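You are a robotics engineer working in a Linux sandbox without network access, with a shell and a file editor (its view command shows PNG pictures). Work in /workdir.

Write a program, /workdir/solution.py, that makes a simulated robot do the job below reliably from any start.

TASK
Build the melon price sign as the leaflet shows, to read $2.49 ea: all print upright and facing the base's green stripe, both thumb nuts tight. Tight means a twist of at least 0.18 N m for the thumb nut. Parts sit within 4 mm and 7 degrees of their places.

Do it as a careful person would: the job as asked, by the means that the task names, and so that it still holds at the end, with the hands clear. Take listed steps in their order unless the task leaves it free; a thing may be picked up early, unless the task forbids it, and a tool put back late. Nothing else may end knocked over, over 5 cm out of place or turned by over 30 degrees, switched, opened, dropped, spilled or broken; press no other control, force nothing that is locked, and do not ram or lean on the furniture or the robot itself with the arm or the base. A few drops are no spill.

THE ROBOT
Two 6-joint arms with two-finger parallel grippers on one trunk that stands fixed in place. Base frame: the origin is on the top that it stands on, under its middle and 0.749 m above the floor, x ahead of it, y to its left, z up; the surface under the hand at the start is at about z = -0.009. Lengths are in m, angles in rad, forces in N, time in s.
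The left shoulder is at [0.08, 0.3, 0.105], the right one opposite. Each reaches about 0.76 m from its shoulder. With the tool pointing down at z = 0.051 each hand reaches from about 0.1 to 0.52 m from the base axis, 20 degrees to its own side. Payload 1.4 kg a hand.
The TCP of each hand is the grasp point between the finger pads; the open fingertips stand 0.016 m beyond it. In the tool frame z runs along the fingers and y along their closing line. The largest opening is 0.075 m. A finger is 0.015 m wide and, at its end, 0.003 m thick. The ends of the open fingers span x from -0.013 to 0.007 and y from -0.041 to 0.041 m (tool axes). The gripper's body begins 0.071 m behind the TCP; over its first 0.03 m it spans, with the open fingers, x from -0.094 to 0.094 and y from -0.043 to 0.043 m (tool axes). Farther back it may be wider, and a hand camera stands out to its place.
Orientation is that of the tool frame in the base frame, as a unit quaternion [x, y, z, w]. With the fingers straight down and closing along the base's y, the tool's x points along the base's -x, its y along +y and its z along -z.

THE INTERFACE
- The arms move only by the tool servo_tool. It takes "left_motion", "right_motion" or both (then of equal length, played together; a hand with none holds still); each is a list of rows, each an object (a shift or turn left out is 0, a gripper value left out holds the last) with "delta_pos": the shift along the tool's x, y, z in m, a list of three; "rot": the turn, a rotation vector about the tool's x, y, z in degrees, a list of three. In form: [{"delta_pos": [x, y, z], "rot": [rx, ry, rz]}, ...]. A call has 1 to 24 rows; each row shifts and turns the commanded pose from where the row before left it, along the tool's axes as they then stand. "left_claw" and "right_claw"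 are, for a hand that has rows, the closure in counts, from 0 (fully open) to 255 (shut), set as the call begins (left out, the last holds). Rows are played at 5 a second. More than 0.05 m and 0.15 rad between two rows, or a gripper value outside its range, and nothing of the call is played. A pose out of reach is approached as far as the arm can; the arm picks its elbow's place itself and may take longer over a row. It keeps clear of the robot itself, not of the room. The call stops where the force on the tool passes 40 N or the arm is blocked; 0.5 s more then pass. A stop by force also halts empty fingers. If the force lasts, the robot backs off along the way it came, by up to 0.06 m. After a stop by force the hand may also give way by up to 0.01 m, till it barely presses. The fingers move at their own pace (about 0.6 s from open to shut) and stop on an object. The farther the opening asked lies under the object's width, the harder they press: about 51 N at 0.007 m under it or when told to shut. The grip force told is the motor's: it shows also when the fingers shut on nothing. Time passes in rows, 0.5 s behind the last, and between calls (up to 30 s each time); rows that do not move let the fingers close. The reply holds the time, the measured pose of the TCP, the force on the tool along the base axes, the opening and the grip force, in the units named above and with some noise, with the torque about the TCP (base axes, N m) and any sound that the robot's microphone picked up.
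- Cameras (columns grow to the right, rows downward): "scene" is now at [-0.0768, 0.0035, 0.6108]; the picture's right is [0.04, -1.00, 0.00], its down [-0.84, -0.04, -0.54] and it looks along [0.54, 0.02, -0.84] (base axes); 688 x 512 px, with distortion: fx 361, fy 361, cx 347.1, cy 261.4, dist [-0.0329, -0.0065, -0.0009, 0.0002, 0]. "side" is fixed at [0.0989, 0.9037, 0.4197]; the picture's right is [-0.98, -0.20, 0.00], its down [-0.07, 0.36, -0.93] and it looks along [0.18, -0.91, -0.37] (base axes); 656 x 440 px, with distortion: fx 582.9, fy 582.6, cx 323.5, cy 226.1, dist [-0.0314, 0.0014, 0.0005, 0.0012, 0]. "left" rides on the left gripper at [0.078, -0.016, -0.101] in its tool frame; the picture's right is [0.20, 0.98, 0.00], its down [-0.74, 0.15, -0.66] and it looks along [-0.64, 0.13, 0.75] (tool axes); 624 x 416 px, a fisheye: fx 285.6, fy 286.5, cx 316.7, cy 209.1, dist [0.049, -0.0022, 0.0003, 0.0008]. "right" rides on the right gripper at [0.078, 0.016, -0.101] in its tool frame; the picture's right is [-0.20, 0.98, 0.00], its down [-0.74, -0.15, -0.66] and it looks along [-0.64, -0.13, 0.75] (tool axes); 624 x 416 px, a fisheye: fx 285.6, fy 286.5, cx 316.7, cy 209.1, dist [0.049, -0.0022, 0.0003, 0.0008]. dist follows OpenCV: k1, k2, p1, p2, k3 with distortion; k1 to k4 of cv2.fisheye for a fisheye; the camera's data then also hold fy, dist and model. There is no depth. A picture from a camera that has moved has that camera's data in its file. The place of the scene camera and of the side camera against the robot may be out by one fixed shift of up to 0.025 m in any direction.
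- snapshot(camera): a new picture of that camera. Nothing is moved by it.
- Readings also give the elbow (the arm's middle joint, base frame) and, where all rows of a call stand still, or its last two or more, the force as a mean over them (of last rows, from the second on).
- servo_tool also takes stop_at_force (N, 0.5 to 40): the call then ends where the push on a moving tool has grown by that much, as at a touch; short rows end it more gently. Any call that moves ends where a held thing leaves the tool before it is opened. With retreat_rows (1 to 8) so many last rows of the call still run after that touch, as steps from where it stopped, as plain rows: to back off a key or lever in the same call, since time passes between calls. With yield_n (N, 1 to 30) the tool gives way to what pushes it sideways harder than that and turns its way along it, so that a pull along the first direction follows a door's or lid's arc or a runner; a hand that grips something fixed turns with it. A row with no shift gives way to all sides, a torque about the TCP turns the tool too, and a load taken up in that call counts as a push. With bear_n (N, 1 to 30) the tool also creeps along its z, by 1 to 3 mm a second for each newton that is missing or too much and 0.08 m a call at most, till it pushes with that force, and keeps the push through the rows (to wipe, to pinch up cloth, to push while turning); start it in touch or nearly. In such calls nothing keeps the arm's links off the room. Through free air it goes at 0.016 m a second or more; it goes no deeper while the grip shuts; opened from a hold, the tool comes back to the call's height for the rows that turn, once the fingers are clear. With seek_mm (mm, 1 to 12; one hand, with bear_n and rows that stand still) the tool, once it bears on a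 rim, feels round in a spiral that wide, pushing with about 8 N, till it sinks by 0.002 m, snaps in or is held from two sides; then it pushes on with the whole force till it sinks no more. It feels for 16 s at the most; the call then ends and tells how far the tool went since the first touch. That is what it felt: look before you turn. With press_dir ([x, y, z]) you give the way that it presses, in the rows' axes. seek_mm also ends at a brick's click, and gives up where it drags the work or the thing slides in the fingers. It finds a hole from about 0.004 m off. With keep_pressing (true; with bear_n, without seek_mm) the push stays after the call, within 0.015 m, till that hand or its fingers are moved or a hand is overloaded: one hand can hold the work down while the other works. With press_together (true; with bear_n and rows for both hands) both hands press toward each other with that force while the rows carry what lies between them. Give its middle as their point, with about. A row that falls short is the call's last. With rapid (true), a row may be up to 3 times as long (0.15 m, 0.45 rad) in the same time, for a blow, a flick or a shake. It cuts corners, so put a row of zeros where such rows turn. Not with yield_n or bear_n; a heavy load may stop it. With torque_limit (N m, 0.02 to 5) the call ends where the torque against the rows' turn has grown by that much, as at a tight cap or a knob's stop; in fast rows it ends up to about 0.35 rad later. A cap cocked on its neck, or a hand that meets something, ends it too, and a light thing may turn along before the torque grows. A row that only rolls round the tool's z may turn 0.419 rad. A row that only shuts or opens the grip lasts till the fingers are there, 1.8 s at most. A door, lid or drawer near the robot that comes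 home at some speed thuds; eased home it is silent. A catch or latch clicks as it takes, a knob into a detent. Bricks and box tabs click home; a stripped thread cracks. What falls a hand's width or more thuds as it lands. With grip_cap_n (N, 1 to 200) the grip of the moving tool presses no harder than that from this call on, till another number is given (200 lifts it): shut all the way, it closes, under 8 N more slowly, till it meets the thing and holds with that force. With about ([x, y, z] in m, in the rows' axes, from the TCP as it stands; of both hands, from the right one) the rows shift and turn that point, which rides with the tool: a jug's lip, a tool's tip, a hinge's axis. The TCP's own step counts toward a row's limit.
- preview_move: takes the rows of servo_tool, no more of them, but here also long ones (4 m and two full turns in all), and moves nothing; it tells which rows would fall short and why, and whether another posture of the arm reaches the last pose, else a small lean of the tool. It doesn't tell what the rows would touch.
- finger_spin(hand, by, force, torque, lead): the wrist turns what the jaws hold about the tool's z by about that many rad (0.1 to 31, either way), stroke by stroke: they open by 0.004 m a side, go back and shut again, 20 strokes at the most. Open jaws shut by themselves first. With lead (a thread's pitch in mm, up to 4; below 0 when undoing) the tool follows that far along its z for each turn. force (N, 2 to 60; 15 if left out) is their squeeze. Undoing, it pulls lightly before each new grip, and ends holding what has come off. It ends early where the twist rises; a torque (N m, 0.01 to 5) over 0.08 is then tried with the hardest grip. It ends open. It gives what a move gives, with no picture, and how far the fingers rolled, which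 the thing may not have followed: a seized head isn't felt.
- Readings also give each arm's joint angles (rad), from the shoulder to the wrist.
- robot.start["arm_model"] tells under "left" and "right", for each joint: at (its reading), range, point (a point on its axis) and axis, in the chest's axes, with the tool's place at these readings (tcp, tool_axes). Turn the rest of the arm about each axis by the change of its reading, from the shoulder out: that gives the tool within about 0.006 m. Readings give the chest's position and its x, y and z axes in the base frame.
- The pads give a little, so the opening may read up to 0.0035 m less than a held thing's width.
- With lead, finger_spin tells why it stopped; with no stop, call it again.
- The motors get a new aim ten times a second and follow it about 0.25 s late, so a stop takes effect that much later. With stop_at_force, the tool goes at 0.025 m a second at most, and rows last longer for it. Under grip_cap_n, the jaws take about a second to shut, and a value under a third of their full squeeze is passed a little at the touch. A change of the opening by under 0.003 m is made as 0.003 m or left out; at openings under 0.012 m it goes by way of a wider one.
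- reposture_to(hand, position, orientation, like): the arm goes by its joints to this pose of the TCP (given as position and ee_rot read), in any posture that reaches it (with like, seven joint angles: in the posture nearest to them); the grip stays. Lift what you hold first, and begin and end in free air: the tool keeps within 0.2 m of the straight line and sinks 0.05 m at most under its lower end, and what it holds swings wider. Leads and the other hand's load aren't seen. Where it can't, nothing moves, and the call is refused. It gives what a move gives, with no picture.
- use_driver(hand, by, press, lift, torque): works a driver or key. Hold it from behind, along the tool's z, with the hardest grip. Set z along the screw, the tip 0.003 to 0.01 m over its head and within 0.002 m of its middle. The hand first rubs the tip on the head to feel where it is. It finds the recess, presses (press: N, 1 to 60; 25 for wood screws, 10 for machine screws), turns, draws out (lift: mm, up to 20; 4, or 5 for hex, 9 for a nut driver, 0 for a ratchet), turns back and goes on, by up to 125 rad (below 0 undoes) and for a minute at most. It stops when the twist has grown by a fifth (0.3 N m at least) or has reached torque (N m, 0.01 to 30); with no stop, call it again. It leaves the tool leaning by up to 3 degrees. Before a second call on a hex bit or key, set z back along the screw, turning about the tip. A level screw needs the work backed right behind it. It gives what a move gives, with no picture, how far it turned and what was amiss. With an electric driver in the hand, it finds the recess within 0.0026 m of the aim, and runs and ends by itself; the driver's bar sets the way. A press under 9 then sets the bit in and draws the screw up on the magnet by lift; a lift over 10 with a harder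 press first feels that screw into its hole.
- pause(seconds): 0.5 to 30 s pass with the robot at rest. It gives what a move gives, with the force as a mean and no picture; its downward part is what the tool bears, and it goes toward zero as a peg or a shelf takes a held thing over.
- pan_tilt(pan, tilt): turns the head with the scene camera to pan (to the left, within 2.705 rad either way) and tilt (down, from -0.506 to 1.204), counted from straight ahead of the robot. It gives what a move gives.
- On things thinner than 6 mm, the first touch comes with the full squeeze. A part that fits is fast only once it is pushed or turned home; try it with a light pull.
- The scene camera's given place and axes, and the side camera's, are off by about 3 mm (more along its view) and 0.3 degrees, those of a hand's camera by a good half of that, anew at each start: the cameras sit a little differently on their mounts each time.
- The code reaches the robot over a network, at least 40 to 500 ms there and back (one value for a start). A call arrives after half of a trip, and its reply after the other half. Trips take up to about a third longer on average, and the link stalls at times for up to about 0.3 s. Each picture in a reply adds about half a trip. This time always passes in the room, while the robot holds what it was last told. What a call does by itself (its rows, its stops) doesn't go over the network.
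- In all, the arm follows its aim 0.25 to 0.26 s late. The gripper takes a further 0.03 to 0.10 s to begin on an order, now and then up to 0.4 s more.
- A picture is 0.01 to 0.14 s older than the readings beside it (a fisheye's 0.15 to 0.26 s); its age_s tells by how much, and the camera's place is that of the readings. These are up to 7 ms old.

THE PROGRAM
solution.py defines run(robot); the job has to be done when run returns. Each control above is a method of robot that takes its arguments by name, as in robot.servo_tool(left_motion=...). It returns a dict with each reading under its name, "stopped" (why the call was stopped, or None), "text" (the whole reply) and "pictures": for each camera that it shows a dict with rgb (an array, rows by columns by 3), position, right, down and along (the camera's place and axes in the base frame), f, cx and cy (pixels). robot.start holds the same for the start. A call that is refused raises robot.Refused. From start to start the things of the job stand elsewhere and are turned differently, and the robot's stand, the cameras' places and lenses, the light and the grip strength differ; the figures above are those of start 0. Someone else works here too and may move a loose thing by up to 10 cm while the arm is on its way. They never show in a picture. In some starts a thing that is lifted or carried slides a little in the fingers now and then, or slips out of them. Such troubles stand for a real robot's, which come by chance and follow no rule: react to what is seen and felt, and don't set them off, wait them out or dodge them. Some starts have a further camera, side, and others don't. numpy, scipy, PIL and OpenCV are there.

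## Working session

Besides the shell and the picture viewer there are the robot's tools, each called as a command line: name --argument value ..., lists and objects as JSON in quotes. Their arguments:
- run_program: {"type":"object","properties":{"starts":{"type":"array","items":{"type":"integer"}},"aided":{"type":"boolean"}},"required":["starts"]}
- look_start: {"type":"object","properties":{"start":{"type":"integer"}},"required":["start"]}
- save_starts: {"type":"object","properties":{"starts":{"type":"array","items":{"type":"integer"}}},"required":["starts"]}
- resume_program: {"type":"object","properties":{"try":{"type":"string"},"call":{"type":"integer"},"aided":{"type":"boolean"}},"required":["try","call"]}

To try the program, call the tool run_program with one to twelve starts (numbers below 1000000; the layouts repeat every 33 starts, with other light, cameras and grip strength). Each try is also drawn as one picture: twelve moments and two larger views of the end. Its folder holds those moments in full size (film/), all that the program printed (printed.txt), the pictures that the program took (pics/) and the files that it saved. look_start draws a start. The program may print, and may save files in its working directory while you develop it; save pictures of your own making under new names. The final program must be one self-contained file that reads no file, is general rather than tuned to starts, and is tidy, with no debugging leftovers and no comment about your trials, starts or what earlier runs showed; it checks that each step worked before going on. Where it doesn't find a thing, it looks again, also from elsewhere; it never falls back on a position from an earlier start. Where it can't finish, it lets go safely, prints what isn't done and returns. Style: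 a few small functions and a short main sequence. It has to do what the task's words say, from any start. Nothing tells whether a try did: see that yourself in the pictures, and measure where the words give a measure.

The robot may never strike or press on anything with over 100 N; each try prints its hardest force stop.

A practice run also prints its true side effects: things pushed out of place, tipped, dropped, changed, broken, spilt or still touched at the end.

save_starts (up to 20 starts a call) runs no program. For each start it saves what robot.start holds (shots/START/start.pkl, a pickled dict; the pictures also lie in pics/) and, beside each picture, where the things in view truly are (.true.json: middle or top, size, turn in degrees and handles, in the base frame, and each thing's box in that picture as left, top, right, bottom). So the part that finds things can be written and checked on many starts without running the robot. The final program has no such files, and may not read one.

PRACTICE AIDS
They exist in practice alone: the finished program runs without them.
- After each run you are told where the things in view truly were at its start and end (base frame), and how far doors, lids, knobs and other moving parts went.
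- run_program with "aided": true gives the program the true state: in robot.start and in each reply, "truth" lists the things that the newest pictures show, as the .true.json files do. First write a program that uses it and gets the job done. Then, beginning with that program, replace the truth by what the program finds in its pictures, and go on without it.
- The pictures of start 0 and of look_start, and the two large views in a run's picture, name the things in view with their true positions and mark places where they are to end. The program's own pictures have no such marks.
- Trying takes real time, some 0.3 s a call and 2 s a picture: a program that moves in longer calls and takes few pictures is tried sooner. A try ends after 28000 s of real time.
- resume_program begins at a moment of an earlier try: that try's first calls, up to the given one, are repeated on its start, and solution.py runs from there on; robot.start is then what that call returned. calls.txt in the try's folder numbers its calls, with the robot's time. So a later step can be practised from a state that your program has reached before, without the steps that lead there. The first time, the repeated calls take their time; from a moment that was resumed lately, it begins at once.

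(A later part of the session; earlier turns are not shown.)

```bash
cd /workdir; cat src/g_find.py; cat dev/final.py; cat dev/hooks.py dev/m3.py
```

```text
# ---------------------------------------------------------------- finding things by colour
# A tint is the middle and the spread of (red/green, blue/green, brightness), as logarithms against the table's wood.

WOOD = (0, 0, 0), (.07, .09, 1)
DARK = (-.13, .21, -.65), (.05, .07, .4)
GREY = (-.15, .2, -.12), (.06, .08, .3)
PALE = (-.1, .14, 0), (.05, .05, .5)
WHITE = (-.13, .19, .55), (.06, .07, .25)
PAPER = (-.12, .17, 0), (.07, .07, 3)
GOLD = (.1, -.8, -.3), (.14, .3, 1)
LIME = (-.33, -.75, -.6), (.12, .35, 1)
GREEN = (-.55, -.1, -1), (.17, .15, 1)
RED = (.85, .14, -.6), (.25, .2, 1)
TINTS = {BASE: [DARK], BAR: [DARK], TILE_HOLDER: [GREY, PALE], POST_HOLDER: [GREY, PALE],
         PANEL_HOLDER: [GREY, GREEN], TILE: [WHITE, PALE], POST: [WHITE, PALE], STRIP: [LIME], PANEL: [GREEN],
         NUT: [GOLD], STAR: [GOLD], MELON: [RED, GREEN], LEAFLET: [PAPER]}
PITCH = .0025
GRID = np.moveaxis(np.mgrid[-.15:.95:PITCH, -.95:.85:PITCH, :1], 0, -1)[:, :, 0]
AWAY = shift(z=-50)
FLAT = turn('x', -PI / 2)
RESTS = {STRIP: [np.eye(4), FLAT], POST: FLAT @ turn('z', np.arange(4) * PI / 2),
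         BAR: turn('x', np.arange(4) * PI / 2), NUT: turn('x', np.arange(3) * PI / 2)}


def log_colours(rgb):
    red, green, blue = np.moveaxis(np.log(rgb + 6.), -1, 0)
    return np.stack([red - green, blue - green, (red + green + blue) / 3], -1)


def likeness(colours, tints):
    return np.max([np.exp(-.5 * (((colours - middle) / spread) ** 2).sum(-1)) for middle, spread in tints], 0)


def limeness(colours):
    return np.minimum(colours @ [-1, -.4, 0], colours @ [.7, -2, 0])


def sample(image, pixels):
    return cv2.remap(image.astype(np.float32), pixels.astype(np.float32), None, cv2.INTER_LINEAR)


def measure_wood(arm, photos):
    """Notes the colour that the table has for this arm's camera."""
    colours = []
    for photo in photos:
        with photo:
            pixels, seen = photo.pixels(GRID[100:260:4, 180:540:4])
        colours += [sample(photo.rgb, pixels)[seen]] * (photo.arm is arm)
    arm.wood = np.median(log_colours(np.vstack(colours)), 0)


def chart(photos, tints, height, ignored=(), unknown=0.):
    """A map of the level at this height over the table: how much it has the tints; the ignored things count as unknown."""
    total, weights = .02 * unknown, .02
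    for photo in photos:
        with photo:
            points, camera = apply(photo.cell.table.pose() @ shift(z=height), GRID), photo.arm.camera.pose()
            (pixels, seen), free = photo.pixels(points), np.ones(photo.rgb.shape[:2], np.uint8)
            for thing in ignored:
                corners = photo.project(apply(inv(camera) @ thing.pose(), thing.shape.points))
                cv2.fillConvexPoly(free, cv2.convexHull(corners.round().astype(np.int32)), 0)
        rays = points - camera[:3, 3]
        weight = seen * sample(cv2.erode(free, None), pixels) * (rays[..., 2] / norm(rays, axis=-1)) ** 4
        total += weight * sample(likeness(log_colours(cv2.blur(photo.rgb, (3, 3))) - photo.arm.wood, tints), pixels)
        weights += weight
    return (total / weights).astype(np.float32)


def patches(level, width, depth):
    """The places where a patch of this size stands out most on a chart, as (score, pose)."""
    reach = int(np.hypot(width, depth) / 2 / PITCH) + 6
    cells = np.moveaxis(np.mgrid[-reach:reach + 1, -reach:reach + 1], 0, -1) * PITCH
    yaws, scores = np.arange(0, PI, .01 / max(width, depth, .06)), []
    for yaw in yaws:
        u, v = np.moveaxis(np.abs(cells @ turn('z', yaw)[:2, :2]) - [width / 2, depth / 2], -1, 0)
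        zones = (u < 0) & (v < 0), (np.abs(u - .007) < .006) & (v < 0), (np.abs(v - .007) < .006) & (u < 0)
        scores.append(cv2.filter2D(level, -1, sum(k * zone / zone.sum() for k, zone in zip((1, -.5, -.5), zones))))
    best, yaws = np.max(scores, 0), yaws[np.argmax(scores, 0)]
    peaks = (best == cv2.dilate(best, np.ones((15, 15)))) & (best > max(.1, .6 * best.max()))
    return sorted(zip(best[peaks], shift(*GRID[peaks].T) @ turn('z', yaws[peaks])), key=first, reverse=True)[:3]


def tally(photo, thing):
    """How many of the thing's edges and how many samples of its colour a matched picture has, and should have."""
    core = thing.shape.boxes[0]
    colours, seen = photo.colours(thing, core[:3] + np.linspace([-.9, -.8, .7], [.9, .8, .7], 12)[None] * core[3:])
    tinted = likeness(colours, TINTS[thing.shape])[seen] > .1
    return [photo.found[thing], tinted.sum()], [photo.expected[thing], seen.sum()]


def evidence(photos, things):
    """Fits the things to the pictures; returns the share of their edges and colours found, and how much was expected."""
    counts = np.zeros((len(things), 2, 2))
    for photo in photos:
        with photo:
            photo.found, photo.expected = collections.Counter(), collections.Counter()
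            photo.match(things)
            if things[0].shape is STRIP:
                photo.match_ends(things[0])
            counts += [tally(photo, thing) for thing in things]
    found, expected = counts[:, 0], counts[:, 1] + 3
    return (found / expected)[:1 if things[0].shape is BASE else None].mean(0) @ [.8, .2], expected[:, 0].sum()


def has_room(thing):
    """Whether the thing's place is not taken by its twin or, on the table, by anything else."""
    cell, middle = thing.cell, thing.middle()
    if thing.parent is cell.table:
        return Room(cell.arms[0], cell.load_of(thing), []).gaps(middle[None], 0)[0] > 0
    return sum(norm(other.middle() - middle) < .012 for other in cell.things.values() if other.shape is thing.shape) == 1


def choose(photos, thing, guesses, detail=0., least=.6):
    """Puts the thing at the guess (parent, pose, doubt) that the pictures bear out best, if any is good enough.

    With detail, a guess gains by explaining more edges than the others."""
    cell, belief = thing.cell, thing.belief
    before = thing.parent, thing.rest, belief.mean, belief.cov
    outcomes = [(0, before)]
    for guess in guesses:
        thing.attach(*guess)
        share, count = evidence(sorted(photos, key=lambda photo: norm(photo.eye - thing.middle()))[:8], cell.load_of(thing))
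        if share > least and has_room(thing):
            score = share + .04 * (thing.parent is not cell.table) + detail * np.log(count)
            outcomes.append((score, (*guess[:2], belief.mean, belief.cov)))
        belief.mean, belief.cov = before[2:]
    note('choose', thing.name, len(guesses), 100 * np.sort([o[0] for o in outcomes])[::-1][:6])
    thing.parent, thing.rest, belief.mean, belief.cov = max(outcomes, key=first)[1]


def first(items):
    return items[0]


def ground_at(thing, places):
    """Heights over the table of the low things at these places, other than this one."""
    cell, tops = thing.cell, []
    for T, half in cell.solids(cell.load_of(thing)):
        x, y, z = (inv(T) @ cell.table.pose() @ places)[..., :3, 3].T
        tops.append((half[2] - z) * ((abs(x) < half[0]) & (abs(y) < half[1]) & (half[2] - z < .06)))
    return np.max(tops, 0)


def leanings(thing, place, width, depth):
    """Poses in which a slab may lean on what is under it at this place, along or across."""
    steps, slopes, found = np.linspace(-.5, .5, 25), np.linspace(-.8, .8, 161), []
    for axis, size, spots in (('y', width, shift(steps * width)), ('x', depth, shift(0, -steps * depth))):
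        lifts = (ground_at(thing, place @ spots) + np.outer(slopes, steps * size)).max(1)
        k = np.argmin(lifts)
        found += [shift(z=lifts[k]) @ place @ turn(axis, np.arctan(slopes[k]))] * bool(abs(slopes[k]) > .005)
    return found


def charted(photos, thing, height):
    """The chart of the thing's tints, without the known things that look like it."""
    shape, others = thing.shape, [other for other in thing.cell.things.values() if other.root() is not thing]
    alike = [other for other in others if other.shape in TINTS and not other.lost()
             and (LEAFLET in (shape, other.shape) or TINTS[other.shape][0] == TINTS[shape][0])]
    tints = [WHITE] if shape in (TILE, POST) else TINTS[shape]
    return thing.cell.top * chart(photos, tints, height, alike, .35 * thing.fallen)


def standing_places(photos, thing):
    """Guesses at where the thing stands on the table."""
    shape = thing.shape
    width, depth, height = (.42, .04, 0) if shape is LEAFLET else 2 * shape.boxes[0, 3:]
    flips = turn('z', [0] if shape in (BAR, STRIP, NUT) else [0, PI]) @ shift(0, -depth / 2 * (shape is LEAFLET))
    places = [T @ flip for _, T in patches(charted(photos, thing, .7 * height), width, depth)
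              for flip in flips if ground_at(thing, T) < .012]
    return [(thing.cell.table, T, thing.drift(5, 2, T))
            for T in places if shape is not BASE or T[:, 0] @ thing.local()[:, 0] > 0]


def fallen_places(photos, thing):
    """Guesses at where the part lies, on whichever side, on the table or on something else."""
    levels, guesses = [charted(photos, thing, height) for height in (.005, .016, .028)], []
    boxes, table = thing.shape.boxes, thing.cell.table
    for rest in RESTS.get(thing.shape, [FLAT]):
        corners = apply(rest, np.r_[boxes[:, :3] - boxes[:, 3:], boxes[:, :3] + boxes[:, 3:]])
        width, depth, _ = np.ptp(corners, axis=0)
        poses = shift(*-corners.min(0) - [width / 2, depth / 2, 0]) @ rest
        poses = turn('z', [0, PI] if thing.shape in (POST, NUT, MELON, STAR) else [0]) @ poses
        for _, T in sorted((patch for level in levels for patch in patches(level, width, depth)), key=first)[-5:]:
            for askew, ground in enumerate([shift(z=ground_at(thing, T)) @ T] + leanings(thing, T, width, depth)):
                guesses += [(table, pose, thing.drift(5, 2, pose, askew)) for pose in ground @ poses]
    return guesses


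def find_table(photos):
    """Marks the table on the chart; returns the corners of its outline and its four directions."""
    wood = cv2.erode(np.uint8(chart(photos, [WOOD], 0) > .4), None)
    outline = cv2.convexHull(max(cv2.findContours(wood, cv2.RETR_EXTERNAL, cv2.CHAIN_APPROX_SIMPLE)[0], key=cv2.contourArea))
    photos[0].cell.top = cv2.fillConvexPoly(np.zeros_like(wood), outline, 1)
    sides = turn('z', np.radians(np.arange(0, 360, 90) - cv2.minAreaRect(outline)[2]))
    return GRID[outline[:, 0, 1], outline[:, 0, 0]], sides


def raise_walls(cell, corners, sides):
    """The table stands in a corner of the room, with walls behind the leaflet and to its right."""
    back = np.argmax(sides[:, :, 1] @ cell.things['leaflet'].pose()[:, 1])
    for name, side, gap in (('back wall', sides[back], .02), ('side wall', sides[back - 1], .05)):
        Thing(cell, name, WALL, cell.table, side @ shift(0, (corners @ side[:3, 1]).max() + gap), doubt(0, 0))


# ---------------------------------------------------------------- telling front from back

# Each front has an ink, which is a change of colour, and boxes (left, right, low, high): a field, then the print on it.
BLACK_INK, RED_INK, ORANGE_INK, GREEN_INK = (0, 0, -1), (.25, 0, 0), (1.3, 0, 0), (-.7, -.7, 0)
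PRINTS = {BASE: (GREEN_INK, (-120, 120, 2, 22), (-100, 100, 7, 17)),
          TILE: (BLACK_INK, (-16, 16, 3, 65), (-11, 11, 18, 62)),
          'tile $': (BLACK_INK, (-16, 16, 3, 65), (-5, 8, 33, 60)),
          'tile ea': (BLACK_INK, (-16, 16, 3, 65), (-13, 13, 21, 42)),
          STRIP: (BLACK_INK, (-102, 102, 7, 13), (-88, -36, 0, 18), (-18, 88, 0, 18)),
          PANEL: (RED_INK, (-102, 102, 12, 35), (-90, -62, 20, 35)),
          MELON: (RED_INK, (-9, 9, 3, 40), (-9, 9, 19, 40)),
          STAR: (ORANGE_INK, (-17, 17, 21, 56), (-15, 15, 26, 34), (-15, 15, 41, 49))}


def print_of(thing):
    """The ink, a grid (x, z) over the field of the front, and where on it the print is, upright and upside down."""
    ink, (left, right, low, high), *boxes = PRINTS.get(thing.name, PRINTS[thing.shape])
    z, x = np.mgrid[low:high + 1, left:right + 1]
    mask = np.any([(a <= x) & (x <= b) & (c <= z) & (z <= d) for a, b, c, d in boxes], 0)
    return ink, x * MM, z * MM, (mask, mask[::-1, ::-1])


def face_of(thing, side):
    """A grid of points on the front (-1) or the back (1)."""
    _, x, z, _ = print_of(thing)
    return np.stack([-side * x, 0 * x + side * thing.shape.size[1] / 2, z], -1)


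def amounts_of_print(thing, colours, seen):
    """How much more of the ink a face has where the print would be, upright and upside down."""
    ink, x, z, masks = print_of(thing)
    terms = [np.stack([mask, x, z, x * x, np.ones_like(x)], -1)[seen] for mask in masks]
    return [np.linalg.lstsq(A, colours[seen] @ ink, rcond=None)[0][0] for A in terms]


def face_views(arm, thing):
    """Readings from which the arm's camera sees an unread face, as (worth, arm, readings, side)."""
    here, choices = arm.q, viewpoints(arm, thing.middle(), None if arm.other().held() else [])
    eyes = (inv(thing.pose()) @ arm.frames(choices)[-1] @ arm.camera.local())[:, :3, 3]
    detail, views = np.abs(eyes[:, 1]) / norm(eyes, axis=1) ** 2 * np.isin(np.sign(eyes[:, 1]), thing.unread), []
    for k in np.argsort(-detail)[:30]:
        arm.q, side = choices[k], np.sign(eyes[k, 1])
        seen = View(arm).in_sight(thing, face_of(thing, side)[::3, ::3])[1]
        views.append((detail[k] * seen.mean() ** 3, arm, choices[k], side))
    arm.q = here
    return views


def read_face(cell, thing):
    """Looks at an unread face from close by; returns which face, and how much print there is in its two zones."""
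    views = [view for arm in cell.arms if not arm.held() for view in face_views(arm, thing) if view[0] > .3]
    for worth, arm, q, side in sorted(views, key=first, reverse=True)[:6]:
        open_to(arm, .075)
        if arm.other().held() is not thing:
            make_way(arm.other(), [q])
        if reach(arm, q):
            photo = look(arm, thing)
            note('FACE', thing.name, side, worth, photo.share(thing))
            if photo.lacks(thing):
                raise Astray(f'the {thing.name} is not where it was')
            return side, amounts_of_print(thing, *photo.colours(thing, face_of(thing, side)))
    raise Setback(f'no view of the face of the {thing.name}')


def find_front(cell, thing):
    """Tells by the print which way round the thing is. Top and foot of a fallen plate are told by its front only."""
    side, (upright, upside_down) = read_face(cell, thing)
    note('ink', upright, upside_down)
    printed, reversible = max(upright, upside_down) > .08, thing.fallen and thing.shape in (TILE, STRIP, PANEL)
    if printed != (side < 0):
        thing.reverse('z')
    if printed and reversible and upside_down > upright:
        thing.reverse('y')
    thing.unread = (-1,) * (reversible and not printed)


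# ---------------------------------------------------------------- surveying the table

NARROW_VIEWS = [(-.2, -1), (-1.05, -1), (-.5, 0), (.1, 0), (.15, 1)]
WIDE_VIEWS = [(.9, 1), (.55, 0), (.3, -1)]
KIT = [('base', BASE, []),
       ('tile holder', TILE_HOLDER, [(f'tile {sign}', TILE, (54 * (i % 4) - 81, 70 * (i // 4) - 35, 32 * (i // 4) + 6))
                                     for i, sign in enumerate('9 $ 7 2. 5 ea 4 3.'.split())]),
       ('post holder', POST_HOLDER, [('post 1', POST, (-102, 0, 5)), ('post 2', POST, (-42, 0, 5)),
                                     ('star topper', STAR, (28, 0, 15)), ('melon topper', MELON, (110, 0, 15))]),
       ('panel holder', PANEL_HOLDER, [('name panel', PANEL, (0, 25, 4))]),
       ('leaflet', LEAFLET, []), ('origin strip', STRIP, []), ('cross bar', BAR, []), ('nut 1', NUT, []), ('nut 2', NUT, [])]


def calibrate_camera(arm):
    """Places the camera against its own open fingers."""
    photo, fingers = Photo(arm), Frame(arm.cell.belief, arm, np.eye(4), doubt(.2, .2))
    photo.covers, fingers.shape = [], OPEN_FINGERS
    photo.match([fingers], least=.6)


def over_table(arm, q):
    """Whether the hand stays over the table at the readings q; beyond its edges there may be walls."""
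    rows, columns, _ = ((joined(arm.balls(q, .075)[3:])[0] - GRID[0, 0]) / PITCH).astype(int).T
    return arm.cell.top[rows, columns].all()


def survey(cell, views, aside=0.):
    """Takes pictures of the table from above with both hands; a view is (swing of the arm outward, roll of the hand)."""
    photos = []
    park_both(cell)
    for arm in cell.arms:
        s = SIDE[arm.hand]
        if not arm.held():
            open_to(arm, .075)
        for pan, roll in views:
            q = np.array([s * (pan + aside), -.3, 1.45, 1.48, -.15 * s * roll, 1.57 * s * roll])
            if ((pan, roll) in NARROW_VIEWS or over_table(arm, q)) and reach(arm, q):
                photos.append(Photo(arm))
        make_way(arm, [arm.other().q])
    return photos


def list_kit(cell):
    for name, shape, parts in KIT:
        thing = Thing(cell, name, shape, cell.table, AWAY, doubt(0, 0))
        for part_name, part_shape, place in parts:
            Thing(cell, part_name, part_shape, thing, shift(*np.multiply(place, MM)), doubt(.4, .4))
    cell.things['origin strip'].homes = [(cell.things['panel holder'], shift(0, -.025, .008), doubt([2, .4, .3], .4))]


def close_ups(cell, point):
    """Up to four pictures of a place from close by, from different sides."""
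    photos = []
    for arm in [arm for arm in cell.arms if not arm.held()]:
        choices = viewpoints(arm, point, distances=(.16, .3))
        eyes = (arm.frames(choices)[-1] @ arm.camera.local())[:, :3, 3]
        for _ in range(2 * bool(len(choices))):
            apart = np.min([norm(eyes - photo.eye, axis=1) for photo in photos] + [0 * eyes[:, 0] + .15], 0)
            if reach(arm, choices[np.argmax(apart * (eyes - point)[:, 2] / norm(eyes - point, axis=1) ** 2)]):
                photos.append(look(arm))
        make_way(arm, [arm.other().q])
    return photos


def search(photos, thing):
    """Looks for the thing in the pictures; tells whether it is there, else it stays where it was thought to be."""
    cell, last = thing.cell, thing.local()
    stay = [(cell.table, last, thing.drift(5, 2))] * (not thing.lost())
    thing.attach(cell.table, AWAY @ last, doubt(0, 0))
    choose(photos, thing, stay + thing.homes + (fallen_places if thing.fallen else standing_places)(photos, thing))
    if thing.lost():
        thing.attach(cell.table, last, thing.drift(5, 2, last))
        return False
    if thing.fallen and thing.parent is cell.table:
        spot, photos = thing.middle(), photos + close_ups(cell, thing.middle())
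        slides = shift(np.arange(-.06, .061, .01) if thing.shape.size[0] > .1 else np.zeros(1))
        guesses = [(cell.table, T, thing.drift(3, 1, askew=True)) for T in thing.local() @ slides]
        guesses += thing.homes + fallen_places(photos, thing)
        choose(photos, thing, [g for g in guesses if norm((g[0].pose() @ g[1])[:3, 3] - spot) < .12], detail=.25)
    if thing.shape in PRINTS and (thing.fallen or thing.shape is STRIP):
        thing.unread = (-1, 1) * (thing.parent is cell.table or thing.shape is STRIP)
    thing.fallen &= thing.parent is cell.table
    return True


def take_stock(cell, needed, photos=()):
    """Makes sure of where everything is; needed things that aren't found are looked for again from other places."""
    missing = [thing for thing in cell.things.values() if thing.parent is cell.table and thing.shape in TINTS]
    for aside in cell.random.permutation([.1, -.1, -.25]):
        photos = photos or survey(cell, NARROW_VIEWS + WIDE_VIEWS, aside)
        missing = [thing for thing in sorted(missing, key=lambda thing: thing.fallen) if not search(photos, thing)]
        photos, names = (), [thing.name for thing in needed if thing.root() in missing]
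        if not names:
            return
    raise Astray('not found: ' + ', '.join(names))


def explore(cell):
    for arm in cell.arms:
        calibrate_camera(arm)
    for arm in cell.arms:
        arm.drive([np.r_[arm.q[0], .1, 1.2, 1.45, 0, 0], PARK])
    photos = survey(cell, NARROW_VIEWS)
    align_cameras(photos)
    for arm in cell.arms:
        measure_wood(arm, photos)
    find_table(photos)
    photos += survey(cell, WIDE_VIEWS)
    outline = find_table(photos)
    list_kit(cell)
    take_stock(cell, list(cell.things.values()), photos)
    raise_walls(cell, *outline)
"""Writes the final single file: src without the note() calls."""
import ast, glob, sys, builtins
src = ''.join(open(f).read() for f in sorted(glob.glob('/workdir/src/*.py')))
def is_note(n): return isinstance(n, ast.Expr) and isinstance(n.value, ast.Call) and getattr(n.value.func, 'id', '') == 'note'
drop = set()
for n in ast.walk(ast.parse(src)):
    if is_note(n) or (isinstance(n, ast.If) and not n.orelse and all(map(is_note, n.body))):
        drop |= set(range(n.lineno, n.end_lineno + 1))
out = ''.join(l for i, l in enumerate(src.splitlines(True), 1) if i not in drop).replace('for worth, arm, q, side in', 'for _, arm, q, side in')
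open(sys.argv[1], 'w').write(out)
tree = ast.parse(out)
loads = {n.id for n in ast.walk(tree) if isinstance(n, ast.Name) and isinstance(n.ctx, ast.Load)} | {n.attr for n in ast.walk(tree) if isinstance(n, ast.Attribute) and isinstance(n.ctx, ast.Load)}
defs = {n.name for n in ast.walk(tree) if isinstance(n, (ast.FunctionDef, ast.ClassDef))} | {n.id for n in ast.walk(tree) if isinstance(n, ast.Name) and isinstance(n.ctx, ast.Store)} | {n.attr for n in ast.walk(tree) if isinstance(n, ast.Attribute) and isinstance(n.ctx, ast.Store)}
print('unused:', sorted(defs - loads))
args = {a.arg for n in ast.walk(tree) if isinstance(n, ast.arguments) for a in n.args + [x for x in (n.vararg, n.kwarg) if x]} | {n.name for n in ast.walk(tree) if isinstance(n, ast.ExceptHandler)}
print('undefined:', sorted({n.id for n in ast.walk(tree) if isinstance(n, ast.Name)} - defs - args - set(dir(builtins)) - {'np', 'cv2', 'collections', 'itertools', 'Rotation'}))
for f in ast.walk(tree):
    if isinstance(f, ast.FunctionDef):
        st = {n.id for n in ast.walk(f) if isinstance(n, ast.Name) and isinstance(n.ctx, ast.Store)} | {a.arg for a in f.args.args}
        ld = {n.id for n in ast.walk(f) if isinstance(n, ast.Name) and isinstance(n.ctx, ast.Load)}
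        if st - ld - {'_', 'self'}: print(f.name, 'unused locals', st - ld - {'_', 'self'})
print(len(out.splitlines()), 'lines; longest', max(map(len, out.splitlines())), '; >125:', sum(len(l) > 125 for l in out.splitlines()))


# ---- development hooks
import pickle, time
np.set_printoptions(precision=1, suppress=True, linewidth=200)
LOG = open('log.txt', 'w'); CELL = []; NPIC = [0]; TRUTH = {}
def note(*a):
    print('%4.0f' % (CELL[0].last['time'] if CELL else 0), *[('%.2f' % x if isinstance(x, float) else x) for x in a], file=LOG, flush=True)
_read = Cell.read
def read_(self, reply):
    self.last = reply; CELL[:] = [self]; _read(self, reply)
Cell.read = read_
def freeze(cell):
    names = {id(a): a.hand for a in cell.arms}; names.update({id(t): n for n, t in cell.things.items()}); names[id(cell.table)] = 'table'
    shapes = {id(v): k for k, v in globals().items() if isinstance(v, Shape)}
    return dict(v=1, mean=cell.belief.mean.copy(), cov=cell.belief.cov.astype(np.float64), time=cell.last['time'], calls=cell.robot.calls,
        things=[(n, shapes[id(t.shape)], names[id(t.parent)], t.rest, t.at) for n, t in cell.things.items()],
        arms=[{k: getattr(a, k) for k in ('q', 'lash', 'bias', 'aim', 'bend', 'opening', 'wood') if hasattr(a, k)} | dict(mount=a.camera.rest) for a in cell.arms])
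class Spy:
    def __init__(s, robot): s.r, s.start, s.Refused, s.calls = robot, robot.start, robot.Refused, 0
    def __getattr__(s, name):
        def call(**kw):
            r = getattr(s.r, name)(**kw); s.calls += 1
            if r.get('stopped'): note('STOP', r['stopped'])
            for l in r.get('text', '').split('\n'):
                if l.strip() and 'joints allow' not in l and not l.startswith(('time', 'left_', 'right_', 'chest', 'head ', 'taken', 'stops so far')): note(l[:200])
            if name == 'snapshot':
                NPIC[0] += 1
                for t in r.get('truth', []): TRUTH[t['name']] = t
                with open('shots.pkl', 'ab') as f: pickle.dump((kw['camera'], freeze(CELL[0]), r.get('truth')), f)
            return r
        return call
_look = look
def look(arm, *a, **k):
    before = arm.pose(); t = time.process_time(); p = _look(arm, *a, **k)
    note('  pic', NPIC[0], arm.hand[0], untwist(inv(before) @ arm.pose())[:3] * 1000, ' '.join('%s:%d/%d' % (x.name.replace(' ', '')[-7:], p.found[x], p.expected[x]) for x in p.expected if p.expected[x] > 4 and (p.share(x) < .5 or x.parent in arm.cell.arms or x.name == 'base')))
    return p
_plan = plan
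def plan(cell, job):
    t = time.process_time(); c = _plan(cell, job)
    note('PLAN', job.part.name, 'call', cell.robot.calls, [(a.hand, (G @ PAD)[[0, 2], 3].round(3).tolist(), round(np.degrees(np.arctan2(G[2, 0], -G[2, 2])))) for a, G, w in c[:1 if c[-1] is cell.table else 9]] + [('T', 0, '')] * (c[-1] is cell.table), time.process_time() - t)
    return c
def from_truth(cell):
    by = collections.defaultdict(list)
    for t in cell.robot.start['truth']: by[t['name']].append(shift(*t['centre'][:2]) @ turn('z', np.radians(t['yaw'])))
    flat = doubt([6, 6, 0], [0, 0, 1.5])
    add = lambda n, s, T: Thing(cell, n, s, cell.table, T, flat)
    add('base', BASE, by['sign base'][0]); add('cross bar', BAR, by['cross bar'][0])
    for i in (1, 2): add(f'nut {i}', NUT, by['thumb nut'][i - 1])
    h = add('tile holder', TILE_HOLDER, by['dollar tile'][0] @ shift(.027, .035))
    for i, n in enumerate('9 $ 7 2. 5 ea 4 3.'.split()):
        Thing(cell, 'tile ' + n, TILE, h, shift((i % 4 - 1.5) * .054, *((-.035, .006) if i < 4 else (.035, .038))), doubt(.3, .5))
    h = add('post holder', POST_HOLDER, by['star topper'][0] @ shift(-.028))
    for n, s, x, z in (('post 1', POST, -.102, .005), ('post 2', POST, -.042, .005), ('star topper', STAR, .028, .015), ('melon topper', MELON, .11, .015)):
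        Thing(cell, n, s, h, shift(x, 0, z), doubt(.4, .3))
    h = add('panel holder', PANEL_HOLDER, by['name panel'][0] @ shift(0, -.025))
    Thing(cell, 'name panel', PANEL, h, shift(0, .025, .004), doubt(.4, .3))
    S = by['origin strip'][0]
    if norm((inv(h.local()) @ S)[:2, 3] - [0, -.025]) < .006: Thing(cell, 'origin strip', STRIP, h, shift(0, -.025, .008), doubt(.4, .3))
    else: add('origin strip', STRIP, S)
def begin(robot):
    st = {k: v for k, v in robot.start.items()}; pickle.dump(st, open('start.pkl', 'wb'))
    cell = Cell(Spy(robot)); cell.read(robot.start); return cell
def resume(robot, run, pic):
    """Goes on from the belief saved with a picture of an earlier try."""
    f = open(f'/workdir/runs/{run}/shots.pkl', 'rb')
    for _ in range(pic): _, st, _ = pickle.load(f)
    now = robot.start; spy = Spy(robot); spy.start = pickle.load(open(f'/workdir/runs/{run}/start.pkl', 'rb')); pickle.dump(spy.start, open('start.pkl', 'wb'))
    cell = Cell(spy); by = {a.hand: a for a in cell.arms}; by['table'] = cell.table; spy.calls = st['calls']
    for n, s, p, rest, at in st['things']: by[n] = Thing(cell, n, globals()[s], None, rest, doubt(0, 0)); by[n].at = at
    for n, s, p, rest, at in st['things']: by[n].parent = by[p]
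    for a, d in zip(cell.arms, st['arms']): a.__dict__.update(d); a.camera.rest = d['mount']
    cell.belief.mean, cell.belief.cov = st['mean'], st['cov']; cell.read(robot.pause(seconds=.5))
    return cell
_run = run
def run(robot):
    pickle.dump(dict(robot.start), open('start.pkl', 'wb')); _init = Cell.__init__
    def init(s, r): _init(s, r); s.last = r.start; CELL[:] = [s]
    Cell.__init__ = init; _run(Spy(robot))
```

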